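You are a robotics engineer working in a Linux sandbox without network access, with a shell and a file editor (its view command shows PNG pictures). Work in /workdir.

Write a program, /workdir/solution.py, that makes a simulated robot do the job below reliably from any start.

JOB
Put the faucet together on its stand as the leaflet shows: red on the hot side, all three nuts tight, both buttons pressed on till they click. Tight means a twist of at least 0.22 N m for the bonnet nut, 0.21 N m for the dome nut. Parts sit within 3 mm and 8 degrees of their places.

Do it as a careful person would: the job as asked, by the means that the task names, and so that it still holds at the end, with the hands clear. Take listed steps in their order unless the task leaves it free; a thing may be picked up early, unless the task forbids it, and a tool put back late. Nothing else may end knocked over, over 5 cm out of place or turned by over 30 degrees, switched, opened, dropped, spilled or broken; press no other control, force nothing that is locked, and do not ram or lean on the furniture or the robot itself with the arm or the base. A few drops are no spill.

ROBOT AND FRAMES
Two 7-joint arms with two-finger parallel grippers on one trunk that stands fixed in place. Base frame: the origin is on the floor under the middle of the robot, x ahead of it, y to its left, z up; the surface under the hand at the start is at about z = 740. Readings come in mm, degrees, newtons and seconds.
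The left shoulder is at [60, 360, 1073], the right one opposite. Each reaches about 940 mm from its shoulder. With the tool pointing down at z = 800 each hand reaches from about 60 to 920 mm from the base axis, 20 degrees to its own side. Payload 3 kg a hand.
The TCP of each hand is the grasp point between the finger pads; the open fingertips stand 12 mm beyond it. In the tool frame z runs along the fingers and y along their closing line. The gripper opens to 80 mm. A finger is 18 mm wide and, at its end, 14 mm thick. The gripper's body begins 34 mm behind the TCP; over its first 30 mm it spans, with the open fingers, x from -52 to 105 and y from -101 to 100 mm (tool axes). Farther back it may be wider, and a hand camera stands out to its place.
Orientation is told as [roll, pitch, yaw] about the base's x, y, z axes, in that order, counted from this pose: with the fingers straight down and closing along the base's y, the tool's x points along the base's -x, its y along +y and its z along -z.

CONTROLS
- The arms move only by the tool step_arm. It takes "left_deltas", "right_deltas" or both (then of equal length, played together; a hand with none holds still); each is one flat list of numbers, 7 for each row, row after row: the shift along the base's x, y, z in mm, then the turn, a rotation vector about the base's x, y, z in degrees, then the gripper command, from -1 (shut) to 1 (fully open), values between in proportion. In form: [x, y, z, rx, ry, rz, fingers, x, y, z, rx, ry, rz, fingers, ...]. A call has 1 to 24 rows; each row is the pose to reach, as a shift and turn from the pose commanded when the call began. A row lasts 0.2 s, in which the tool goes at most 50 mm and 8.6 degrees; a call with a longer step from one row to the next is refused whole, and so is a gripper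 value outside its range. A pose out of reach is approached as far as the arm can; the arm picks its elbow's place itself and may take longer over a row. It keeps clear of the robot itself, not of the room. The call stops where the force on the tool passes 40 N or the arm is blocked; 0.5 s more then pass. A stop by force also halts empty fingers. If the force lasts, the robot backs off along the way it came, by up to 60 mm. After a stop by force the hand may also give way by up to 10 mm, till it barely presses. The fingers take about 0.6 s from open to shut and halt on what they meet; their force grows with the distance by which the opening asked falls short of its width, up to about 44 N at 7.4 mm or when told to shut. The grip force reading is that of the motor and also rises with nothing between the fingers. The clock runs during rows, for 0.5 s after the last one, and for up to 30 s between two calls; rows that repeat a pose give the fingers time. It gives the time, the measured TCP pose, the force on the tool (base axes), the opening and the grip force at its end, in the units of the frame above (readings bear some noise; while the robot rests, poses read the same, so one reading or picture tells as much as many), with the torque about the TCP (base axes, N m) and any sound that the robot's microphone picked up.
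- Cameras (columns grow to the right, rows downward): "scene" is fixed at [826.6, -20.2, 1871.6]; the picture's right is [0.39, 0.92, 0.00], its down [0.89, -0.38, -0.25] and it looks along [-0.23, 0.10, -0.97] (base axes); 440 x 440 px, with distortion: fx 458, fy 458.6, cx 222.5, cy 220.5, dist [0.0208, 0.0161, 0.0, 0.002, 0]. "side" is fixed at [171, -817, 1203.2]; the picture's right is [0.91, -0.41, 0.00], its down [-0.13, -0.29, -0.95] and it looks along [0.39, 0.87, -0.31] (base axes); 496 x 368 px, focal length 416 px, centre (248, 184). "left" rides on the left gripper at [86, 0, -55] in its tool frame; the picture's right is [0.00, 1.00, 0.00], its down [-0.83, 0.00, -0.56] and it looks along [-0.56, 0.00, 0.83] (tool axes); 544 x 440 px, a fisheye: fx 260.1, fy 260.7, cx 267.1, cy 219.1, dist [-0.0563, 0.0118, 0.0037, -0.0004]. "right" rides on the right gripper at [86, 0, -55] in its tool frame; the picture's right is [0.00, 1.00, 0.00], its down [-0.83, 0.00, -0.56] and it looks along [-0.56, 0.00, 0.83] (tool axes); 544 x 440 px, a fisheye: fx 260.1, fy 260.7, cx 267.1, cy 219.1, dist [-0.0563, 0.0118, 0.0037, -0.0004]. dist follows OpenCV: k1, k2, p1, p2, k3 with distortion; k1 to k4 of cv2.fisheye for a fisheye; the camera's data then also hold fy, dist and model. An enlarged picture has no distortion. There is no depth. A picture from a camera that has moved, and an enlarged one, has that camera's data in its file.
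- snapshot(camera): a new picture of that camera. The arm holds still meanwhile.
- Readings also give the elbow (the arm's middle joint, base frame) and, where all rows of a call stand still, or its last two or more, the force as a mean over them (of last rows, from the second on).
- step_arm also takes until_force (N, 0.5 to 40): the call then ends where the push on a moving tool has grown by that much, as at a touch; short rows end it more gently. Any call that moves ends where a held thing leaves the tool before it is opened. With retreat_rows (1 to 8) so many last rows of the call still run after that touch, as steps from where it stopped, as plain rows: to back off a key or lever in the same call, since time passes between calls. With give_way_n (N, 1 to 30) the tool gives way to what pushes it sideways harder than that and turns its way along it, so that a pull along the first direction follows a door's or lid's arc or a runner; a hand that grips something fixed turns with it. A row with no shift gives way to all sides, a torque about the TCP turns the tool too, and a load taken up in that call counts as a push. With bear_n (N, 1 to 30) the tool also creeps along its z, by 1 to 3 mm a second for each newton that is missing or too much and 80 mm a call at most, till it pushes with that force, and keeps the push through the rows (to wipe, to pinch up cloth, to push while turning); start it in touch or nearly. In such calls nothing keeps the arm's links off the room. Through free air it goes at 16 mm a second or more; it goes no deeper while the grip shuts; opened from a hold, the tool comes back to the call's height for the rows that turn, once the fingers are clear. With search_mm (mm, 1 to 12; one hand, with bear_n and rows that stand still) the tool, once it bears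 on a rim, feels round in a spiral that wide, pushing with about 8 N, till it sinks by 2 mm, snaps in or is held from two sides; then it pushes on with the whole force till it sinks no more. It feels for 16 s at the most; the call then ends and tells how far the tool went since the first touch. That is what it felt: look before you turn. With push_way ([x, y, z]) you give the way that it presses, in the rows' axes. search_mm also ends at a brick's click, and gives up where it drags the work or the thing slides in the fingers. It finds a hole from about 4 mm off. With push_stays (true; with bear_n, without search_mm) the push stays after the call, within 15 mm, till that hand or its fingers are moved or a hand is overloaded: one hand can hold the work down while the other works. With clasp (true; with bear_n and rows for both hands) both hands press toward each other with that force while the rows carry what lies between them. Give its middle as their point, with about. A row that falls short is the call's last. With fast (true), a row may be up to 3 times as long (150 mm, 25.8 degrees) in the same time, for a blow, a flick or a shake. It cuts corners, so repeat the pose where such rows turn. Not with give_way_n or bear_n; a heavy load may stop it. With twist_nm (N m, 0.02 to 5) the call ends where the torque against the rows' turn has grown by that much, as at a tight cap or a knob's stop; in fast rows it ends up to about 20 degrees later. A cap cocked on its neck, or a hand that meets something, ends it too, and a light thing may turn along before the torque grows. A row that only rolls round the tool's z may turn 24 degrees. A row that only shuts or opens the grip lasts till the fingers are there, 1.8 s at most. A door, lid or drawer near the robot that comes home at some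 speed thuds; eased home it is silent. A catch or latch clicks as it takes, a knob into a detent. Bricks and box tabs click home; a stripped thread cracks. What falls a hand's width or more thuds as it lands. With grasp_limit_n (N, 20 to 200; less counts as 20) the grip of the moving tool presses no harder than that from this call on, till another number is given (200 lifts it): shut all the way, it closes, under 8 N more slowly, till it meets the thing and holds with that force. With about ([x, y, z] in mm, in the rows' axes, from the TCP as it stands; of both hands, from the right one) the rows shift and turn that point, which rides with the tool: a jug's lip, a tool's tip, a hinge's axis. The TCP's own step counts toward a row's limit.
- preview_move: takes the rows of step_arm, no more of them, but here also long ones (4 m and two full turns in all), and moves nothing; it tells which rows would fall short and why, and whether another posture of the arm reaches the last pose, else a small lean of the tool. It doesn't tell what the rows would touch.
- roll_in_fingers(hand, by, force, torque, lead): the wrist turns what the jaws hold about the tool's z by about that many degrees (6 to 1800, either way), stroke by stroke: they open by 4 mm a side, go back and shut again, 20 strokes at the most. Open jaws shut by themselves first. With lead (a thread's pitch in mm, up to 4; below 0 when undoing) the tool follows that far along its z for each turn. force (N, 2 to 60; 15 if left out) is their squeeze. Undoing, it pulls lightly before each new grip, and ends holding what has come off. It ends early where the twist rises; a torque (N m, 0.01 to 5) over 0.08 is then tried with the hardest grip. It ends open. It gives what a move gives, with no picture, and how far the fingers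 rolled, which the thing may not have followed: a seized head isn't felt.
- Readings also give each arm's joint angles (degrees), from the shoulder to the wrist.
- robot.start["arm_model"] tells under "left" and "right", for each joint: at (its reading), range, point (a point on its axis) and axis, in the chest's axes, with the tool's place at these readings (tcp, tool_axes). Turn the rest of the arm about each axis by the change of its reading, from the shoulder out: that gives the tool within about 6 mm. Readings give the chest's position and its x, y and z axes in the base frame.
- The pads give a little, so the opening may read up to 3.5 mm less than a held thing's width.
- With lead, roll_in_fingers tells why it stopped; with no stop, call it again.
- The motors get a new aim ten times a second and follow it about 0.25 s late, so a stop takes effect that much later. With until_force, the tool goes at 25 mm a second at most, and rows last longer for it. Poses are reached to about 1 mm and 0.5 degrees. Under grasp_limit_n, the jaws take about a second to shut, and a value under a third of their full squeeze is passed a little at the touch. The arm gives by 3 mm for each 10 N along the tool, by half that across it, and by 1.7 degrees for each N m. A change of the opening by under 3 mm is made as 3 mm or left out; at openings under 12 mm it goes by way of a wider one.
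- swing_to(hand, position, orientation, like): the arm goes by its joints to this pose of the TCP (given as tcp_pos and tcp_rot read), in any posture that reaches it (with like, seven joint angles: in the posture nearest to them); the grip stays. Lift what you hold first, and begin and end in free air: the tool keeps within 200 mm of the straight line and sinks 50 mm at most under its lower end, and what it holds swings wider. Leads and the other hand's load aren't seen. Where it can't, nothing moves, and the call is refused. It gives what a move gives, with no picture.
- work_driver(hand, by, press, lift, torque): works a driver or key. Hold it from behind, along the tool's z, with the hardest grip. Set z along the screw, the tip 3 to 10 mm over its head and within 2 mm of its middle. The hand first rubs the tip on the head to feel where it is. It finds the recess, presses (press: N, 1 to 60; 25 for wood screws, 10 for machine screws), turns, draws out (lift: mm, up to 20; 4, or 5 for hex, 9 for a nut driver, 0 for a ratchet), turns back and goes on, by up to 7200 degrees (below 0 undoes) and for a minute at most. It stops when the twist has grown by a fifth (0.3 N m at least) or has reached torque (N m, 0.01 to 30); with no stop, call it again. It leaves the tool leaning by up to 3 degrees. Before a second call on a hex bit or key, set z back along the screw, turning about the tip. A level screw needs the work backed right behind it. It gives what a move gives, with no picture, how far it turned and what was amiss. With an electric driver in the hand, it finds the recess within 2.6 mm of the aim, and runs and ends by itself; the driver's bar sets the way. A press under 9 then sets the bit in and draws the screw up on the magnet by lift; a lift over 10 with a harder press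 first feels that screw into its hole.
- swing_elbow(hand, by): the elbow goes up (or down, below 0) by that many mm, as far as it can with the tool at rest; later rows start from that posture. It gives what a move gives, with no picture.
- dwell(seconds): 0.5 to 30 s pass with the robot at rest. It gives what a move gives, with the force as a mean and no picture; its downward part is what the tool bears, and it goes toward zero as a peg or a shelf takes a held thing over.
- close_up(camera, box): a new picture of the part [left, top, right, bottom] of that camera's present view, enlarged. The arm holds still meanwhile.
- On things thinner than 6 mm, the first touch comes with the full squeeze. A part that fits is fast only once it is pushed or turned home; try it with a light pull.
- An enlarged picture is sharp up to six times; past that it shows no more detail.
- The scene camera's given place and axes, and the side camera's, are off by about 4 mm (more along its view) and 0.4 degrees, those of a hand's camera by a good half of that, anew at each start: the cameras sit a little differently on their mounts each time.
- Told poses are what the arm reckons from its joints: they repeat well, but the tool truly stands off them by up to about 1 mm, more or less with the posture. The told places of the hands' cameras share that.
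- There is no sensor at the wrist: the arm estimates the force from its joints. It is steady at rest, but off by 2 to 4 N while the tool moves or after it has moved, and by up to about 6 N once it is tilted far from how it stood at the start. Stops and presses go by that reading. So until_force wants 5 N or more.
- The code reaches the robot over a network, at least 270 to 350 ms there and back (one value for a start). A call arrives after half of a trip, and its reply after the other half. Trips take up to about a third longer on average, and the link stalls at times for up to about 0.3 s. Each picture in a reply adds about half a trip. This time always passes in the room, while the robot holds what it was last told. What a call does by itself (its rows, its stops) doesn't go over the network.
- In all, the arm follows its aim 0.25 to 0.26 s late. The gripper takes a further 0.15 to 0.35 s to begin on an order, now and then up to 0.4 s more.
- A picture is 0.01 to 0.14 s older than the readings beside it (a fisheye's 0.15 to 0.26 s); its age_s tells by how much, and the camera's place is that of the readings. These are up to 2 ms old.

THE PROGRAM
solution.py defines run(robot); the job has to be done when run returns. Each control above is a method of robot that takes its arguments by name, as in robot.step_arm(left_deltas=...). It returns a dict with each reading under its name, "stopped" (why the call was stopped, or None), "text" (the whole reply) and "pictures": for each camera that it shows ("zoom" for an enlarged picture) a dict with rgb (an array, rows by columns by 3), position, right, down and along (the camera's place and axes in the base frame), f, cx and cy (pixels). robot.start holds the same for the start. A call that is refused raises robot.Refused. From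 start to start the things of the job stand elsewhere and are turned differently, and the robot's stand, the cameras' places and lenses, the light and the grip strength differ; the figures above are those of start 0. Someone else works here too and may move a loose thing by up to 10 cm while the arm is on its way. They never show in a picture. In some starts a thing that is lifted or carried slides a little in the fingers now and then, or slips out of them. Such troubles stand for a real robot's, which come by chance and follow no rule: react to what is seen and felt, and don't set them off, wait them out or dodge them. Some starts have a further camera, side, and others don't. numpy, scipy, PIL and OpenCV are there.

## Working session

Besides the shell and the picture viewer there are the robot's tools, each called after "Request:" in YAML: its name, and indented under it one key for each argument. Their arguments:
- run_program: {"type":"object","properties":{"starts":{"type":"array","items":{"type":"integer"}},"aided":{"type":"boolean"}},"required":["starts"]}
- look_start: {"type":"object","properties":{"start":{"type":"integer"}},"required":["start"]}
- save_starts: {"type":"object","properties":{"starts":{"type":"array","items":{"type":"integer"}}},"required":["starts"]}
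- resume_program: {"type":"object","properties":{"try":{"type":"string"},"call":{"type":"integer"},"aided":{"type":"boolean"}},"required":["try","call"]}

Start 0 reads:
clock: 0.0
left_tcp_pos: [442.4, 273.4, 1084.7]
left_tcp_rot: [0.0, 0.1, 0.1]
left_force: [0.0, 0.0, 0.0]
left_wrist_torque: [0.0, 0.0, 0.0]
left_opening: 80.0
left_gripper_force: 0.1
left_joint angles: [5.4, -28.2, 6.7, 144.7, 3.5, 63.5, 9.8]
left_elbow: [-18.0, 358.1, 1389.8]
right_tcp_pos: [607.4, -114.5, 1078.7]
right_tcp_rot: [0.0, 0.0, 0.0]
right_force: [0.0, 0.0, 0.0]
right_wrist_torque: [0.0, 0.0, 0.0]
right_opening: 80.0
right_gripper_force: 0.1
right_joint angles: [18.9, 8.7, 5.5, 106.4, -0.9, 65.0, 24.8]
right_elbow: [179.1, -310.9, 1372.9]
chest position: [0.1, -0.0, 1072.9]
chest axes: [[1.0, -0.0002, 0.0], [0.0002, 1.0, 0.0], [0.0, 0.0, 1.0]]
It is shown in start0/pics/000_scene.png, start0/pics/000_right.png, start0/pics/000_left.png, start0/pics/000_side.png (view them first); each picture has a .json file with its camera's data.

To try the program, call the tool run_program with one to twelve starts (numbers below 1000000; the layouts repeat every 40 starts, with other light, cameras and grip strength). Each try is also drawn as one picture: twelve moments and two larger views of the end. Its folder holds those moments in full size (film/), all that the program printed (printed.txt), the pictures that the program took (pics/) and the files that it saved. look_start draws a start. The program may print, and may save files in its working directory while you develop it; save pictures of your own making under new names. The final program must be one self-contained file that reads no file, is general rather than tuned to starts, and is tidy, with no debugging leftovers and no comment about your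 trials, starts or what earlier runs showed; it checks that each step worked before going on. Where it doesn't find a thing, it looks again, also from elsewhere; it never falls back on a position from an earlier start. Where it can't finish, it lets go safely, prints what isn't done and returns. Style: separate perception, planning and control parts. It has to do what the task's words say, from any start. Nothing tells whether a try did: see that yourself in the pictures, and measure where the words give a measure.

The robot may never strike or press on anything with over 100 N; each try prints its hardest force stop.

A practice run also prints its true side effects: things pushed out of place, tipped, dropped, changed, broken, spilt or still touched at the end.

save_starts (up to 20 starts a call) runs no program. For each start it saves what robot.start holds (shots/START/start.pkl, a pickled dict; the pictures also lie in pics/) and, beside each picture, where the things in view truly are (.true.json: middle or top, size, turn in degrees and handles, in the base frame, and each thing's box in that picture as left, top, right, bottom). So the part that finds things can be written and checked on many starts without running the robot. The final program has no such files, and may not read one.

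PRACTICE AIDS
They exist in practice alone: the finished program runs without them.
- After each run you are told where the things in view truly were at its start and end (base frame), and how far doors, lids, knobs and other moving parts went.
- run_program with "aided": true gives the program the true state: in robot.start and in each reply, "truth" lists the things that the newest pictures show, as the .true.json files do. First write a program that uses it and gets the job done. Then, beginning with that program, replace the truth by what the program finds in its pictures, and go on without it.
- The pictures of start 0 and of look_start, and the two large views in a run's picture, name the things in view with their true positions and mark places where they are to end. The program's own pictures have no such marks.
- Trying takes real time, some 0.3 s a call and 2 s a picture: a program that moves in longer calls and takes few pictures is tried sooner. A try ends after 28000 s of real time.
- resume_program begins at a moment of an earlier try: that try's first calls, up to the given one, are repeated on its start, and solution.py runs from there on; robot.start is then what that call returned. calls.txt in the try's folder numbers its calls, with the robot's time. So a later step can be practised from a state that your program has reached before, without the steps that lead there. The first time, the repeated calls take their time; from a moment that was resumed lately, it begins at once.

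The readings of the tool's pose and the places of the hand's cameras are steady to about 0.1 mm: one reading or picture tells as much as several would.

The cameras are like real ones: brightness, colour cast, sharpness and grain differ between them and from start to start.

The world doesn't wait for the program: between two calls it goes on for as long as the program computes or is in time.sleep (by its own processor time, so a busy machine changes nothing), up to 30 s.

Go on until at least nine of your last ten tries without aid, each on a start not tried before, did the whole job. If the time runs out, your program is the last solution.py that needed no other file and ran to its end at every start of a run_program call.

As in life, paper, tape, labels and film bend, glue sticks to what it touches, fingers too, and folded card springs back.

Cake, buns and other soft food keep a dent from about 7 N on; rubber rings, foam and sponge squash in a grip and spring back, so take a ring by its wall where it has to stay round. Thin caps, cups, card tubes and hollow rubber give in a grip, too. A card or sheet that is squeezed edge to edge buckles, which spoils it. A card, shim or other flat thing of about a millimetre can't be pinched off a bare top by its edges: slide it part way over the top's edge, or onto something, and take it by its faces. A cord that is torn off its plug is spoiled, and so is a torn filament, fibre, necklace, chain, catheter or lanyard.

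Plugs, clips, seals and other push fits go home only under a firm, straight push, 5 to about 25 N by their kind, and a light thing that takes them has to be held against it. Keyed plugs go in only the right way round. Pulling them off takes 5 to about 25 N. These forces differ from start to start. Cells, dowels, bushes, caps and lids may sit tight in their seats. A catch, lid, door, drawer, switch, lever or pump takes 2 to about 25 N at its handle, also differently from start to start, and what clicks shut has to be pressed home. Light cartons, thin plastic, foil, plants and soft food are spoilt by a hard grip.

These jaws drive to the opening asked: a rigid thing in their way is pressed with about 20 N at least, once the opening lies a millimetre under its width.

```bash
cd /workdir; ls -laR . | head -60; cat start0/pics/*.json; nproc; free -g; python3 -c "import cv2, numpy, scipy; print(cv2.__version__, numpy.__version__, scipy.__version__)"; pip list 2>/dev/null
```

```text
.:
total 16
drwxr-xr-x  4 agent agent 4096 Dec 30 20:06 .
drwxr-xr-x 22 root  root  4096 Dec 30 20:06 ..
drwxr-xr-x  2 agent agent 4096 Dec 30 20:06 pics
drwxr-xr-x  3 agent agent 4096 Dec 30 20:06 start0

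./pics:
total 8
drwxr-xr-x 2 agent agent 4096 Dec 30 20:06 .
drwxr-xr-x 4 agent agent 4096 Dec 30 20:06 ..

./start0:
total 12
drwxr-xr-x 3 agent agent 4096 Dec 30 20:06 .
drwxr-xr-x 4 agent agent 4096 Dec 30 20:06 ..
drwxr-xr-x 2 agent agent 4096 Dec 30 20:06 pics

./start0/pics:
total 1300
drwxr-xr-x 2 agent agent   4096 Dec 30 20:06 .
drwxr-xr-x 3 agent agent   4096 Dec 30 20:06 ..
-rw-r--r-- 1 agent agent    269 Jan  1  1970 000_left.json
-rw-r--r-- 1 agent agent 368136 Jan  1  1970 000_left.png
-rw-r--r-- 1 agent agent    269 Jan  1  1970 000_right.json
-rw-r--r-- 1 agent agent 333182 Jan  1  1970 000_right.png
-rw-r--r-- 1 agent agent    265 Jan  1  1970 000_scene.json
-rw-r--r-- 1 agent agent 314561 Jan  1  1970 000_scene.png
-rw-r--r-- 1 agent agent    196 Jan  1  1970 000_side.json
-rw-r--r-- 1 agent agent 285852 Jan  1  1970 000_side.png
{"position": [357.1, 273.4, 1137.9], "right": [-0.0011, 1.0, 0.0006], "down": [0.8285, 0.0005, 0.5601], "along": [0.5601, 0.001, -0.8285], "f": 260.1, "cx": 267.1, "cy": 219.1, "fy": 260.7, "dist": [-0.0563, 0.0118, 0.0037, -0.0004], "model": "fisheye", "age_s": 0.224}{"position": [521.1, -114.6, 1133.8], "right": [0.0007, 1.0, 0.0], "down": [0.8278, -0.0006, 0.5611], "along": [0.5611, -0.0004, -0.8278], "f": 260.1, "cx": 267.1, "cy": 219.1, "fy": 260.7, "dist": [-0.0563, 0.0118, 0.0037, -0.0004], "model": "fisheye", "age_s": 0.233}{"position": [826.6, -20.2, 1871.6], "right": [0.392, 0.92, 0.0], "down": [0.8908, -0.3796, -0.2497], "along": [-0.2297, 0.0979, -0.9683], "f": 458.0, "cx": 222.5, "cy": 220.5, "fy": 458.6, "dist": [0.0208, 0.0161, 0.0, 0.002, 0], "model": "radial", "age_s": 0.096}{"position": [171.0, -817.0, 1203.2], "right": [0.9131, -0.4077, 0.0], "down": [-0.1274, -0.2853, -0.9499], "along": [0.3873, 0.8674, -0.3124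], "f": 415.6, "cx": 248.0, "cy": 184.0, "age_s": 0.07}2
               total        used        free      shared  buff/cache   available
Mem:               3           0           3           0           0           3
Swap:              0           0           0
4.12.0 2.3.5 1.16.1
```

View /workdir/start0/pics/000_scene.png

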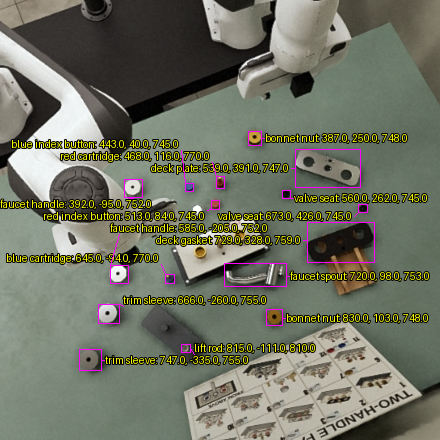

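View /workdir/start0/pics/000_right.png

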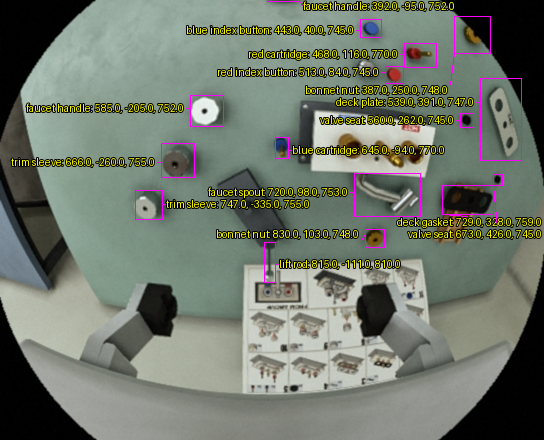

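View /workdir/start0/pics/000_left.png

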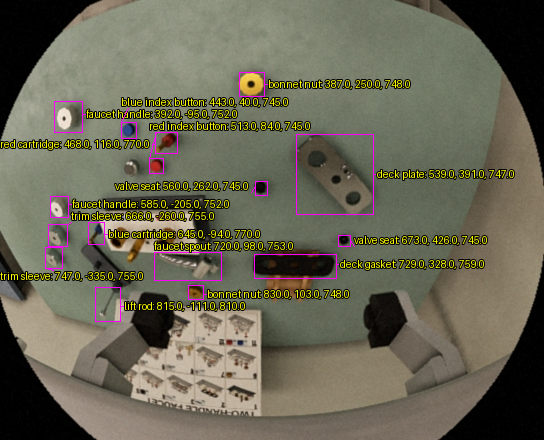

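View /workdir/start0/pics/000_side.png

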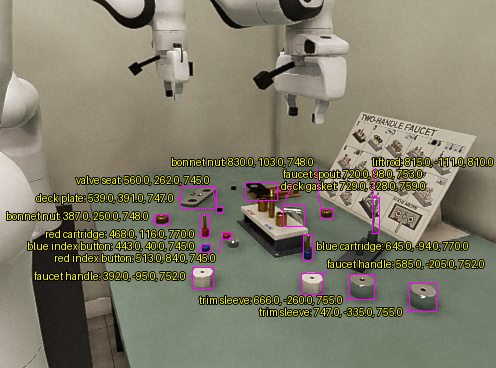

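Request:
save_starts:
  starts: [0,1,2,3,4,5,6,7,8,9,10,11,12,13,14,15,16,17,18,19]

```text
shots/0: start.pkl, pics/000_scene.true.json, pics/000_right.true.json, pics/000_left.true.json, pics/000_side.true.json
shots/1: start.pkl, pics/000_scene.true.json, pics/000_right.true.json, pics/000_left.true.json, pics/000_side.true.json
shots/2: start.pkl, pics/000_scene.true.json, pics/000_right.true.json, pics/000_left.true.json, pics/000_side.true.json
shots/3: start.pkl, pics/000_scene.true.json, pics/000_right.true.json, pics/000_left.true.json, pics/000_side.true.json
shots/4: start.pkl, pics/000_scene.true.json, pics/000_right.true.json, pics/000_left.true.json, pics/000_side.true.json
shots/5: start.pkl, pics/000_scene.true.json, pics/000_right.true.json, pics/000_left.true.json, pics/000_side.true.json
shots/6: start.pkl, pics/000_scene.true.json, pics/000_right.true.json, pics/000_left.true.json, pics/000_side.true.json
shots/7: start.pkl, pics/000_scene.true.json, pics/000_right.true.json, pics/000_left.true.json, pics/000_side.true.json
shots/8: start.pkl, pics/000_scene.true.json, pics/000_right.true.json, pics/000_left.true.json, pics/000_side.true.json
shots/9: start.pkl, pics/000_scene.true.json, pics/000_right.true.json, pics/000_left.true.json, pics/000_side.true.json
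shots/10: start.pkl, pics/000_scene.true.json, pics/000_right.true.json, pics/000_left.true.json, pics/000_side.true.json
shots/11: start.pkl, pics/000_scene.true.json, pics/000_right.true.json, pics/000_left.true.json, pics/000_side.true.json
shots/12: start.pkl, pics/000_scene.true.json, pics/000_right.true.json, pics/000_left.true.json, pics/000_side.true.json
shots/13: start.pkl, pics/000_scene.true.json, pics/000_right.true.json, pics/000_left.true.json, pics/000_side.true.json
shots/14: start.pkl, pics/000_scene.true.json, pics/000_right.true.json, pics/000_left.true.json, pics/000_side.true.json
shots/15: start.pkl, pics/000_scene.true.json, pics/000_right.true.json, pics/000_left.true.json, pics/000_side.true.json
shots/16: start.pkl, pics/000_scene.true.json, pics/000_right.true.json, pics/000_left.true.json, pics/000_side.true.json
shots/17: start.pkl, pics/000_scene.true.json, pics/000_right.true.json, pics/000_left.true.json, pics/000_side.true.json
shots/18: start.pkl, pics/000_scene.true.json, pics/000_right.true.json, pics/000_left.true.json, pics/000_side.true.json
shots/19: start.pkl, pics/000_scene.true.json, pics/000_right.true.json, pics/000_left.true.json, pics/000_side.true.json
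```

```bash
cd /workdir; cat > solution.py <<'EOF'
import numpy as np
from PIL import Image
def run(robot):
    s = robot.start
    print({k:(v if k not in ('pictures',) else list(v)) for k,v in s.items()})
    def save(r,name):
        p=r['pictures']['zoom']
        print(name,{k:v for k,v in p.items() if k!='rgb'},p['rgb'].shape)
        Image.fromarray(p['rgb']).save(name+'.png')
    save(robot.close_up(camera='side',box=[320,100,490,260]),'z_side')
    save(robot.close_up(camera='scene',box=[180,320,440,440]),'z_scene')
    save(robot.close_up(camera='scene',box=[160,200,300,300]),'z_scene2')
    save(robot.close_up(camera='side',box=[220,170,330,270]),'z_side2')
    save(robot.close_up(camera='right',box=[240,255,430,400]),'z_right')
    save(robot.close_up(camera='right',box=[290,90,450,220]),'z_right2')
EOF
```

```text
(no output)
```

Request:
run_program:
  starts: [0]
  aided: true

```text
start 0: the program ran to its end; ended at 4 s after 6 calls; force stops 0; side effects: none; picture: runs/002_start0/film.png
truly, at the start (base frame, mm): deck gasket middle [729.0, 328.0, 759.0], turned -94.0 degrees; deck plate middle [539.0, 391.0, 747.0], turned 46.0 degrees; valve seat middle [673.0, 426.0, 745.0], turned 22.0 degrees; red cartridge middle [468.0, 116.0, 770.0], turned -121.0 degrees; trim sleeve middle [666.0, -260.0, 755.0], turned 88.0 degrees; faucet handle middle [392.0, -95.0, 752.0], turned -36.0 degrees; valve seat middle [560.0, 262.0, 745.0], turned 29.0 degrees; blue cartridge middle [645.0, -94.0, 770.0], turned 158.0 degrees; trim sleeve middle [747.0, -335.0, 755.0], turned 8.0 degrees; faucet handle middle [585.0, -205.0, 752.0], turned 114.0 degrees; faucet spout middle [720.0, 98.0, 753.0], turned 54.0 degrees; lift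 rod middle [815.0, -111.0, 810.0], turned -61.0 degrees; bonnet nut middle [387.0, 250.0, 748.0], turned -113.0 degrees; red index button middle [513.0, 84.0, 745.0], turned 154.0 degrees; bonnet nut middle [830.0, 103.0, 748.0], turned -7.0 degrees; blue index button middle [443.0, 40.0, 745.0], turned 124.0 degrees
truly, at the end (base frame, mm): deck gasket middle [729.0, 328.0, 759.0], turned -94.0 degrees; deck plate middle [539.0, 391.0, 747.0], turned 46.0 degrees; valve seat middle [673.0, 426.0, 745.0], turned 22.0 degrees; red cartridge middle [468.0, 116.0, 770.0], turned -121.0 degrees; trim sleeve middle [666.0, -260.0, 755.0], turned 88.0 degrees; faucet handle middle [392.0, -95.0, 752.0], turned -36.0 degrees; valve seat middle [560.0, 262.0, 745.0], turned 29.0 degrees; blue cartridge middle [645.0, -94.0, 770.0], turned 158.0 degrees; trim sleeve middle [747.0, -335.0, 755.0], turned 8.0 degrees; faucet handle middle [585.0, -205.0, 752.0], turned 114.0 degrees; faucet spout middle [720.0, 98.0, 753.0], turned 54.0 degrees; lift rod middle [815.0, -111.0, 810.0], turned -61.0 degrees; bonnet nut middle [387.0, 250.0, 748.0], turned -113.0 degrees; red index button middle [513.0, 84.0, 745.0], turned 154.0 degrees; bonnet nut middle [830.0, 103.0, 748.0], turned -7.0 degrees; blue index button middle [443.0, 40.0, 745.0], turned 124.0 degrees
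0.1691, 0.9856, 0.0002], [0.0017, -0.0005, 1.0]], 'slides': [False, False, False, False, False, False, False], 'tcp': [442.5, 273.6, 11.6], 'tool_axes': [[-1.0, -0.0019, 0.0017], [-0.0019, 1.0, 0.0005], [-0.0017, 0.0005, -1.0]]}, 'right': {'at': [18.94, 8.66, 5.52, 106.35, -0.91, 65.05, 24.77], 'range': [[-164.0, 164.0], [-99.0, 99.0], [-164.0, 164.0], [6.0, 174.0], [-164.0, 164.0], [-33.0, 179.0], [-209.0, 119.0]], 'point': [[60.0, -360.0, 0.0], [60.0, -360.0, 0.0], [105.0, -344.6, 312.4], [179.2, -310.7, 300.0], [527.4, -151.4, 212.8], [527.4, -151.4, 212.8], [607.3, -114.5, 105.7]], 'axis': [[0.0, 0.0, 1.0], [-0.3247, 0.9458, 0.0], [0.1423, 0.0489, 0.9886], [-0.413, 0.9106, 0.0145], [0.8231, 0.3801, -0.4221], [-0.4192, 0.9079, 0.0001], [-0.0002, 0.0, -1.0]], 'slides': [False, False, False, False, False, False, False], 'tcp': [607.3, -114.5, 5.7], 'tool_axes': [[-1.0, -0.0003, 0.0002], [-0.0003, 1.0, 0.0], [-0.0002, 0.0, -1.0]]}}}
z_side {'position': array([ 171. , -817. , 1203.2]), 'right': array([ 0.9131, -0.4077,  0.    ]), 'down': array([-0.1274, -0.2853, -0.9499]), 'along': array([ 0.3873,  0.8674, -0.3124]), 'f': 955.9, 'cx': -74.4, 'cy': 193.2, 'age_s': 0.084} (368, 496, 3)
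z_scene {'position': array([ 826.6,  -20.2, 1871.6]), 'right': array([0.392, 0.92 , 0.   ]), 'down': array([ 0.8908, -0.3796, -0.2497]), 'along': array([-0.2297,  0.0979, -0.9683]), 'f': 781.5, 'cx': 72.4, 'cy': 60.2, 'age_s': 0.094} (440, 440, 3)
z_scene2 {'position': array([ 826.6,  -20.2, 1871.6]), 'right': array([0.392, 0.92 , 0.   ]), 'down': array([ 0.8908, -0.3796, -0.2497]), 'along': array([-0.2297,  0.0979, -0.9683]), 'f': 1440.4, 'cx': 196.5, 'cy': 127.4, 'age_s': 0.089} (440, 440, 3)
z_side2 {'position': array([ 171. , -817. , 1203.2]), 'right': array([ 0.9131, -0.4077,  0.    ]), 'down': array([-0.1274, -0.2853, -0.9499]), 'along': array([ 0.3873,  0.8674, -0.3124]), 'f': 1529.4, 'cx': 148.6, 'cy': 51.5, 'age_s': 0.084} (368, 496, 3)
z_right {'position': array([ 521.1, -114.5, 1133.8]), 'right': array([5.e-04, 1.e+00, 0.e+00]), 'down': array([ 8.278e-01, -5.000e-04,  5.611e-01]), 'along': array([ 5.611e-01, -2.000e-04, -8.278e-01]), 'f': 487.5, 'cx': 63.4, 'cy': -28.4, 'age_s': 0.235} (544, 544, 3)
z_right2 {'position': array([ 521.1, -114.5, 1133.8]), 'right': array([5.e-04, 1.e+00, 0.e+00]), 'down': array([ 8.278e-01, -5.000e-04,  5.611e-01]), 'along': array([ 5.611e-01, -2.000e-04, -8.278e-01]), 'f': 588.1, 'cx': -52.1, 'cy': 480.5, 'age_s': 0.244} (544, 544, 3)
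```

```bash
cd /workdir; ls -R runs | head -60; cat shots/0/pics/000_scene.true.json; cat runs/002_start0/calls.txt; head -c 3000 runs/002_start0/printed.txt
```

```text
runs:
002_start0

runs/002_start0:
calls.txt
film
film.png
pics
printed.txt
solution.py
z_right.png
z_right2.png
z_scene.png
z_scene2.png
z_side.png
z_side2.png

runs/002_start0/film:
00_0s.png
01_0s.png
02_0s.png
03_0s.png
04_0s.png
05_0s.png
06_4s.png
07_4s.png
08_4s.png
09_4s.png
10_4s.png
11_4s.png

runs/002_start0/pics:
000_left.json
000_left.png
000_right.json
000_right.png
000_scene.json
000_scene.png
000_side.json
000_side.png
001_zoom.json
001_zoom.png
002_zoom.json
002_zoom.png
003_zoom.json
003_zoom.png
004_zoom.json
004_zoom.png
005_zoom.json
005_zoom.png
006_zoom.json
006_zoom.png
{"time_s": 0.0, "things": [{"name": "deck gasket", "centre": [729.0, 328.0, 759.0], "size": [166.0, 55.0, 3.0], "yaw": -94.0, "tilt": 0, "foot_top_z": [758.0, 761.0], "box": [307, 222, 374, 262]}, {"name": "deck plate", "centre": [539.0, 391.0, 747.0], "size": [166.0, 55.0, 14.0], "yaw": 46.0, "tilt": 0, "foot_top_z": [740.0, 754.0], "box": [295, 149, 360, 187]}, {"name": "valve seat", "centre": [673.0, 426.0, 745.0], "size": [20.0, 20.0, 10.0], "yaw": 22.0, "tilt": 0, "foot_top_z": [740.0, 750.0], "box": [358, 204, 367, 212]}, {"name": "red cartridge", "centre": [468.0, 116.0, 770.0], "size": [20.0, 20.0, 59.0], "yaw": -121.0, "tilt": 0, "foot_top_z": [740.0, 799.0], "box": [216, 176, 224, 188]}, {"name": "trim sleeve", "centre": [666.0, -260.0, 755.0], "size": [45.0, 45.0, 30.0], "yaw": 88.0, "tilt": 0, "foot_top_z": [740.0, 770.0], "box": [98, 304, 119, 323]}, {"name": "faucet handle", "centre": [392.0, -95.0, 752.0], "size": [42.0, 42.0, 24.0], "yaw": -36.0, "tilt": 0, "foot_top_z": [740.0, 764.0], "box": [124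, 179, 142, 197]}, {"name": "valve seat", "centre": [560.0, 262.0, 745.0], "size": [20.0, 20.0, 10.0], "yaw": 29.0, "tilt": 0, "foot_top_z": [740.0, 750.0], "box": [282, 190, 290, 198]}, {"name": "blue cartridge", "centre": [645.0, -94.0, 770.0], "size": [20.0, 20.0, 59.0], "yaw": 158.0, "tilt": 0, "foot_top_z": [740.0, 799.0], "box": [165, 274, 174, 283]}, {"name": "trim sleeve", "centre": [747.0, -335.0, 755.0], "size": [45.0, 45.0, 30.0], "yaw": 8.0, "tilt": 0, "foot_top_z": [740.0, 770.0], "box": [79, 349, 101, 370]}, {"name": "faucet handle", "centre": [585.0, -205.0, 752.0], "size": [42.0, 42.0, 24.0], "yaw": 114.0, "tilt": 0, "foot_top_z": [740.0, 764.0], "box": [110, 265, 128, 283]}, {"name": "faucet spout", "centre": [720.0, 98.0, 753.0], "size": [30.0, 146.0, 71.0], "yaw": 54.0, "tilt": 90, "foot_top_z": [734.0, 771.0], "box": [224, 263, 286, 286]}, {"name": "lift rod", "centre": [815.0, -111.0, 810.0], "size": [15.0, 15.0, 116.0], "yaw": -61.0, "tilt": 2, "foot_top_z": [752.0, 868.0], "box": [181, 344, 190, 352]}, {"name": "bonnet nut", "centre": [387.0, 250.0, 748.0], "size": [36.0, 36.0, 16.0], "yaw": -113.0, "tilt": 0, "foot_top_z": [740.0, 756.0], "box": [248, 131, 261, 145]}, {"name": "red index button", "centre": [513.0, 84.0, 745.0], "size": [22.0, 22.0, 11.0], "yaw": 154.0, "tilt": 0, "foot_top_z": [740.0, 751.0], "box": [211, 200, 219, 209]}, {"name": "bonnet nut", "centre": [830.0, 103.0, 748.0], "size": [36.0, 36.0, 16.0], "yaw": -7.0, "tilt": 0, "foot_top_z": [740.0, 756.0], "box": [266, 309, 282, 325]}, {"name": "blue index button", "centre": [443.0, 40.0, 745.0], "size": [22.0, 22.0, 11.0], "yaw": 124.0, "tilt": 0, "foot_top_z": [740.0, 751.0], "box": [185, 183, 193, 191]}]}1 0.3 s close_up
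2 0.9 s close_up
3 1.6 s close_up
4 2.2 s close_up
5 2.8 s close_up
6 3.6 s close_up
{'stopped': None, 'text': 'clock: 0.0\nleft_tcp_pos: [442.4, 273.4, 1084.7]\nleft_tcp_rot: [0.0, 0.1, 0.1]\nleft_force: [0.0, 0.0, 0.0]\nleft_wrist_torque: [0.0, 0.0, 0.0]\nleft_opening: 80.0\nleft_gripper_force: 0.1\nleft_joint angles: [5.4, -28.2, 6.7, 144.7, 3.5, 63.5, 9.8]\nleft_elbow: [-18.0, 358.1, 1389.8]\nright_tcp_pos: [607.4, -114.5, 1078.7]\nright_tcp_rot: [0.0, 0.0, 0.0]\nright_force: [0.0, 0.0, 0.0]\nright_wrist_torque: [0.0, 0.0, 0.0]\nright_opening: 80.0\nright_gripper_force: 0.1\nright_joint angles: [18.9, 8.7, 5.5, 106.4, -0.9, 65.0, 24.8]\nright_elbow: [179.1, -310.9, 1372.9]\nchest position: [0.1, -0.0, 1072.9]\nchest axes: [[1.0, -0.0002, 0.0], [0.0002, 1.0, 0.0], [0.0, 0.0, 1.0]]', 'clock': 0.0, 'left_tcp_pos': [442.4, 273.4, 1084.7], 'left_tcp_rot': [0.0, 0.1, 0.1], 'left_force': [0.0, 0.0, 0.0], 'left_wrist_torque': [0.0, 0.0, 0.0], 'left_opening': 80.0, 'left_gripper_force': 0.1, 'left_joint angles': [5.4, -28.2, 6.7, 144.7, 3.5, 63.5, 9.8], 'left_elbow': [-18.0, 358.1, 1389.8], 'right_tcp_pos': [607.4, -114.5, 1078.7], 'right_tcp_rot': [0.0, 0.0, 0.0], 'right_force': [0.0, 0.0, 0.0], 'right_wrist_torque': [0.0, 0.0, 0.0], 'right_opening': 80.0, 'right_gripper_force': 0.1, 'right_joint angles': [18.9, 8.7, 5.5, 106.4, -0.9, 65.0, 24.8], 'right_elbow': [179.1, -310.9, 1372.9], 'chest position': [0.1, -0.0, 1072.9], 'chest axes': [[1.0, -0.0002, 0.0], [0.0002, 1.0, 0.0], [0.0, 0.0, 1.0]], 'truth': [{'name': 'deck gasket', 'centre': [729.0, 328.0, 759.0], 'size': [166.0, 55.0, 3.0], 'yaw': -94.0, 'tilt': 0, 'foot_top_z': [758.0, 761.0]}, {'name': 'deck plate', 'centre': [539.0, 391.0, 747.0], 'size': [166.0, 55.0, 14.0], 'yaw': 46.0, 'tilt': 0, 'foot_top_z': [740.0,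 754.0]}, {'name': 'valve seat', 'centre': [673.0, 426.0, 745.0], 'size': [20.0, 20.0, 10.0], 'yaw': 22.0, 'tilt': 0, 'foot_top_z': [740.0, 750.0]}, {'name': 'red cartridge', 'centre': [468.0, 116.0, 770.0], 'size': [20.0, 20.0, 59.0], 'yaw': -121.0, 'tilt': 0, 'foot_top_z': [740.0, 799.0]}, {'name': 'trim sleeve', 'centre': [666.0, -260.0, 755.0], 'size': [45.0, 45.0, 30.0], 'yaw': 88.0, 'tilt': 0, 'foot_top_z': [740.0, 770.0]}, {'name': 'faucet handle', 'centre': [392.0, -95.0, 752.0], 'size': [42.0, 42.0, 24.0], 'yaw': -36.0, 'tilt': 0, 'foot_top_z': [740.0, 764.0]}, {'name': 'valve seat', 'centre': [560.0, 262.0, 745.0], 'size': [20.0, 20.0, 10.0], 'yaw': 29.0, 'tilt': 0, 'foot_top_z': [740.0, 750.0]}, {'name': 'blue cartridge', 'centre': [645.0, -94.0, 770.0], 'size': [20.0, 20.0, 59.0], 'yaw': 158.0, 'tilt': 0, 'foot_top_z': [740.0, 799.0]}, {'name': 'trim sleeve', 'centre': [747.0, -335.0, 755.0], 'size': [45.0, 45.0, 30.0], 'yaw': 8.0, 'tilt': 0, 'foot_top_z': [740.0, 770.0]}, {'name': 'faucet handle', 'centre': [585.0, -205.0, 752.0], 'size': [42.0, 42.0, 24.0], 'yaw': 114.0, 'tilt': 0, 'foot_top_z': [740.0, 764.0]}, {'name': 'faucet spout', 'centre': [720.0, 98.0, 753.0], 'size': [30.0, 146.0, 71.0], 'yaw': 54.0, 'tilt': 90, 'foot_top_z': [734.0, 771.0]},
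```

View /workdir/runs/002_start0/z_side.png

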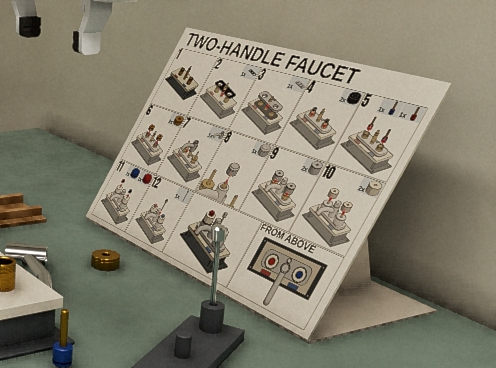

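View /workdir/runs/002_start0/z_right.png

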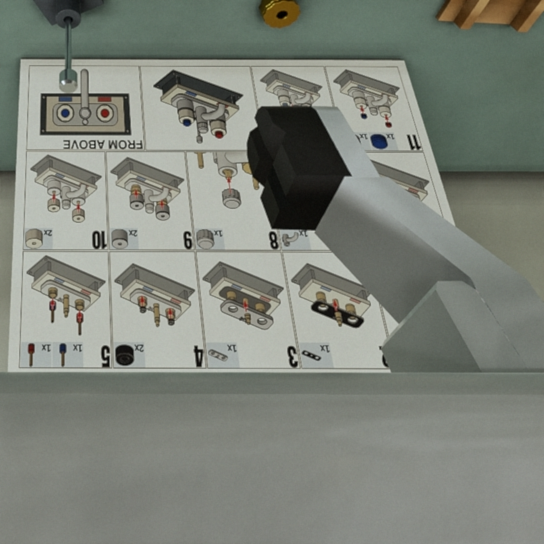

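View /workdir/runs/002_start0/z_right2.png

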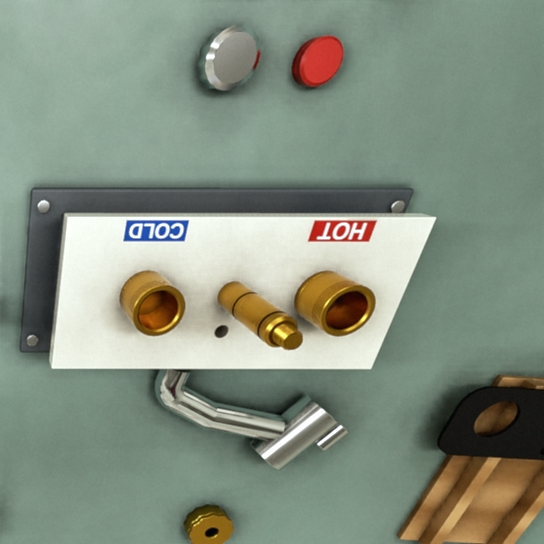

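View /workdir/runs/002_start0/z_side2.png

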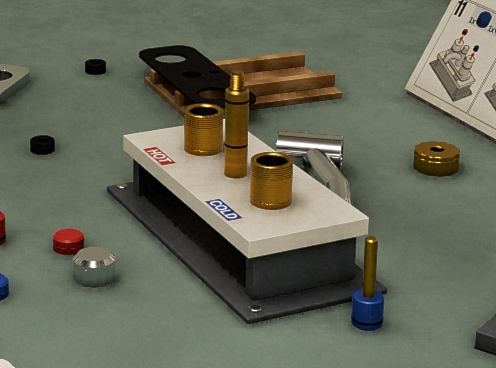

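View /workdir/runs/002_start0/film.png

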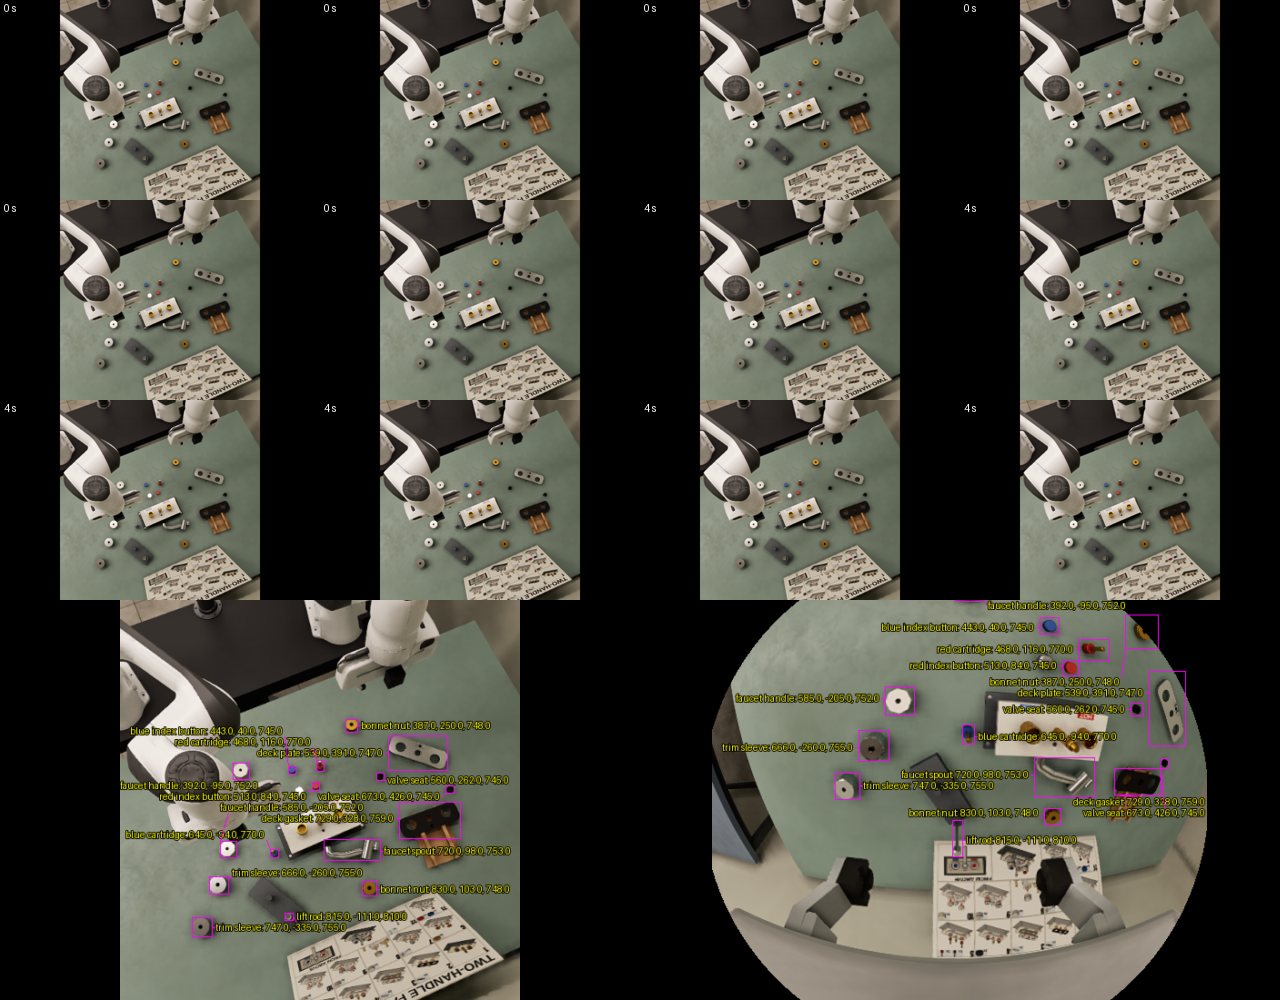

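```bash
cd /workdir; cat > solution.py <<'EOF'
import numpy as np
from PIL import Image
def run(robot):
    s = robot.start
    def save(r,name):
        p=r['pictures']['zoom']
        Image.fromarray(p['rgb']).save(name+'.png')
    r=robot.swing_to(hand='left',position=[450,450,1100],orientation=[0,0,0])
    r=robot.swing_to(hand='right',position=[760,60,1010],orientation=[0,-20,0])
    print(r['text'])
    r=robot.snapshot(camera='right')
    Image.fromarray(r['pictures']['right']['rgb']).save('full.png')
    k=0
    for y in (40,130,220):
        for x in (90,200,310):
            save(robot.close_up(camera='right',box=[x,y,x+140,y+120]),'z%d'%k); k+=1
EOF
```

```text
(no output)
```

Request:
run_program:
  starts: [0]
  aided: true

```text
start 0: the program ran to its end; ended at 11 s after 12 calls; force stops 0; side effects: none; picture: runs/003_start0/film.png
truly, at the start (base frame, mm): deck gasket middle [729.0, 328.0, 759.0], turned -94.0 degrees; deck plate middle [539.0, 391.0, 747.0], turned 46.0 degrees; valve seat middle [673.0, 426.0, 745.0], turned 22.0 degrees; red cartridge middle [468.0, 116.0, 770.0], turned -121.0 degrees; trim sleeve middle [666.0, -260.0, 755.0], turned 88.0 degrees; faucet handle middle [392.0, -95.0, 752.0], turned -36.0 degrees; valve seat middle [560.0, 262.0, 745.0], turned 29.0 degrees; blue cartridge middle [645.0, -94.0, 770.0], turned 158.0 degrees; trim sleeve middle [747.0, -335.0, 755.0], turned 8.0 degrees; faucet handle middle [585.0, -205.0, 752.0], turned 114.0 degrees; faucet spout middle [720.0, 98.0, 753.0], turned 54.0 degrees; lift rod middle [815.0, -111.0, 810.0], turned -61.0 degrees; bonnet nut middle [387.0, 250.0, 748.0], turned -113.0 degrees; red index button middle [513.0, 84.0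, 745.0], turned 154.0 degrees; bonnet nut middle [830.0, 103.0, 748.0], turned -7.0 degrees; blue index button middle [443.0, 40.0, 745.0], turned 124.0 degrees
truly, at the end (base frame, mm): deck gasket middle [729.0, 328.0, 759.0], turned -94.0 degrees; deck plate middle [539.0, 391.0, 747.0], turned 46.0 degrees; valve seat middle [673.0, 426.0, 745.0], turned 22.0 degrees; red cartridge middle [468.0, 116.0, 770.0], turned -121.0 degrees; trim sleeve middle [666.0, -260.0, 755.0], turned 88.0 degrees; faucet handle middle [392.0, -95.0, 752.0], turned -36.0 degrees; valve seat middle [560.0, 262.0, 745.0], turned 29.0 degrees; blue cartridge middle [645.0, -94.0, 770.0], turned 158.0 degrees; trim sleeve middle [747.0, -335.0, 755.0], turned 8.0 degrees; faucet handle middle [585.0, -205.0, 752.0], turned 114.0 degrees; faucet spout middle [720.0, 98.0, 753.0], turned 54.0 degrees; lift rod middle [815.0, -111.0, 810.0], turned -61.0 degrees; bonnet nut middle [387.0, 250.0, 748.0], turned -113.0 degrees; red index button middle [513.0, 84.0, 745.0], turned 154.0 degrees; bonnet nut middle [830.0, 103.0, 748.0], turned -7.0 degrees; blue index button middle [443.0, 40.0, 745.0], turned 124.0 degrees
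clock: 3.8
left_tcp_pos: [449.8, 450.1, 1099.8]
left_tcp_rot: [0.0, 0.1, 0.1]
left_force: [-0.4, -0.2, 1.1]
left_wrist_torque: [-0.07, -0.19, 0.21]
left_opening: 80.0
left_gripper_force: 0.1
left_joint angles: [-4.0, -27.5, -8.1, 141.8, -4.1, 65.6, -9.4]
left_elbow: [-13.9, 366.8, 1390.9]
right_tcp_pos: [760.1, 59.9, 1009.8]
right_tcp_rot: [0.0, -19.9, -0.1]
right_force: [0.6, -1.1, 1.4]
right_wrist_torque: [0.12, -0.01, 0.21]
right_opening: 80.0
right_gripper_force: 0.1
right_joint angles: [42.0, 46.4, -14.6, 64.6, -0.3, 53.1, 33.6]
right_elbow: [284.9, -185.2, 1233.0]
chest position: [0.1, 0.1, 1072.9]
chest axes: [[1.0, 0.0002, 0.0], [-0.0002, 1.0, 0.0], [0.0, 0.0, 1.0]]
```

View /workdir/runs/003_start0/full.png

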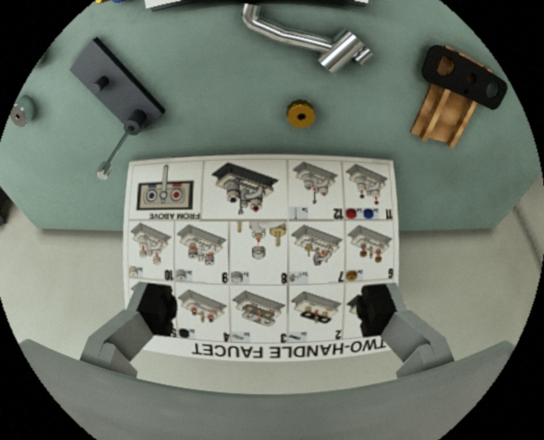

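```bash
cd /workdir; cat > solution.py <<'EOF'
import numpy as np
from PIL import Image
def run(robot):
    s = robot.start
    def save(r,name):
        p=r['pictures']['zoom']
        Image.fromarray(p['rgb'][::-1,::-1]).save(name+'.png')
    r=robot.swing_to(hand='left',position=[450,450,1100],orientation=[0,0,0])
    r=robot.swing_to(hand='right',position=[760,60,1010],orientation=[0,-20,0])
    save(robot.close_up(camera='right',box=[285,140,400,255]),'a0')
    save(robot.close_up(camera='right',box=[200,140,295,235]),'a1')
    save(robot.close_up(camera='right',box=[125,150,210,235]),'a2')
    save(robot.close_up(camera='right',box=[285,200,400,300]),'a3')
    save(robot.close_up(camera='right',box=[215,205,300,290]),'a4')
    save(robot.close_up(camera='right',box=[125,200,235,300]),'a5')
    r=robot.swing_to(hand='right',position=[800,60,1030],orientation=[0,-45,0])
    r=robot.snapshot(camera='right')
    Image.fromarray(r['pictures']['right']['rgb']).save('full.png')
    save(robot.close_up(camera='right',box=[290,150,420,280]),'a6')
    save(robot.close_up(camera='right',box=[200,150,330,280]),'a7')
    save(robot.close_up(camera='right',box=[110,150,240,280]),'a8')
EOF
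```

```text
(no output)
```

Request:
run_program:
  starts: [0]
  aided: true

```text
start 0: the program ran to its end; ended at 13 s after 13 calls; force stops 0; side effects: none; picture: runs/004_start0/film.png
truly, at the start (base frame, mm): deck gasket middle [729.0, 328.0, 759.0], turned -94.0 degrees; deck plate middle [539.0, 391.0, 747.0], turned 46.0 degrees; valve seat middle [673.0, 426.0, 745.0], turned 22.0 degrees; red cartridge middle [468.0, 116.0, 770.0], turned -121.0 degrees; trim sleeve middle [666.0, -260.0, 755.0], turned 88.0 degrees; faucet handle middle [392.0, -95.0, 752.0], turned -36.0 degrees; valve seat middle [560.0, 262.0, 745.0], turned 29.0 degrees; blue cartridge middle [645.0, -94.0, 770.0], turned 158.0 degrees; trim sleeve middle [747.0, -335.0, 755.0], turned 8.0 degrees; faucet handle middle [585.0, -205.0, 752.0], turned 114.0 degrees; faucet spout middle [720.0, 98.0, 753.0], turned 54.0 degrees; lift rod middle [815.0, -111.0, 810.0], turned -61.0 degrees; bonnet nut middle [387.0, 250.0, 748.0], turned -113.0 degrees; red index button middle [513.0, 84.0, 745.0], turned 154.0 degrees; bonnet nut middle [830.0, 103.0, 748.0], turned -7.0 degrees; blue index button middle [443.0, 40.0, 745.0], turned 124.0 degrees
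truly, at the end (base frame, mm): deck gasket middle [729.0, 328.0, 759.0], turned -94.0 degrees; deck plate middle [539.0, 391.0, 747.0], turned 46.0 degrees; valve seat middle [673.0, 426.0, 745.0], turned 22.0 degrees; red cartridge middle [468.0, 116.0, 770.0], turned -121.0 degrees; trim sleeve middle [666.0, -260.0, 755.0], turned 88.0 degrees; faucet handle middle [392.0, -95.0, 752.0], turned -36.0 degrees; valve seat middle [560.0, 262.0, 745.0], turned 29.0 degrees; blue cartridge middle [645.0, -94.0, 770.0], turned 158.0 degrees; trim sleeve middle [747.0, -335.0, 755.0], turned 8.0 degrees; faucet handle middle [585.0, -205.0, 752.0], turned 114.0 degrees; faucet spout middle [720.0, 98.0, 753.0], turned 54.0 degrees; lift rod middle [815.0, -111.0, 810.0], turned -61.0 degrees; bonnet nut middle [387.0, 250.0, 748.0], turned -113.0 degrees; red index button middle [513.0, 84.0, 745.0], turned 154.0 degrees; bonnet nut middle [830.0, 103.0, 748.0], turned -7.0 degrees; blue index button middle [443.0, 40.0, 745.0], turned 124.0 degrees
```

```bash
cd /workdir; cat > mont.py <<'EOF'
import sys
from PIL import Image
def montage(files,out,cols,scale=1.0):
    ims=[Image.open(f).convert('RGB') for f in files]
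    w=max(i.width for i in ims); h=max(i.height for i in ims)
    rows=(len(ims)+cols-1)//cols
    M=Image.new('RGB',(w*cols,h*rows))
    for k,i in enumerate(ims): M.paste(i,((k%cols)*w,(k//cols)*h))
    if scale!=1: M=M.resize((int(M.width*scale),int(M.height*scale)),Image.LANCZOS)
    M.save(out)
if __name__=='__main__':
    montage(sys.argv[4:],sys.argv[1],int(sys.argv[2]),float(sys.argv[3]))
EOF
d=runs/004_start0; python3 mont.py /tmp/m1.png 3 1 $d/a6.png $d/a7.png $d/a8.png $d/a3.png $d/a4.png $d/a5.png $d/a0.png $d/a1.png $d/a2.png
```

```text
(no output)
```

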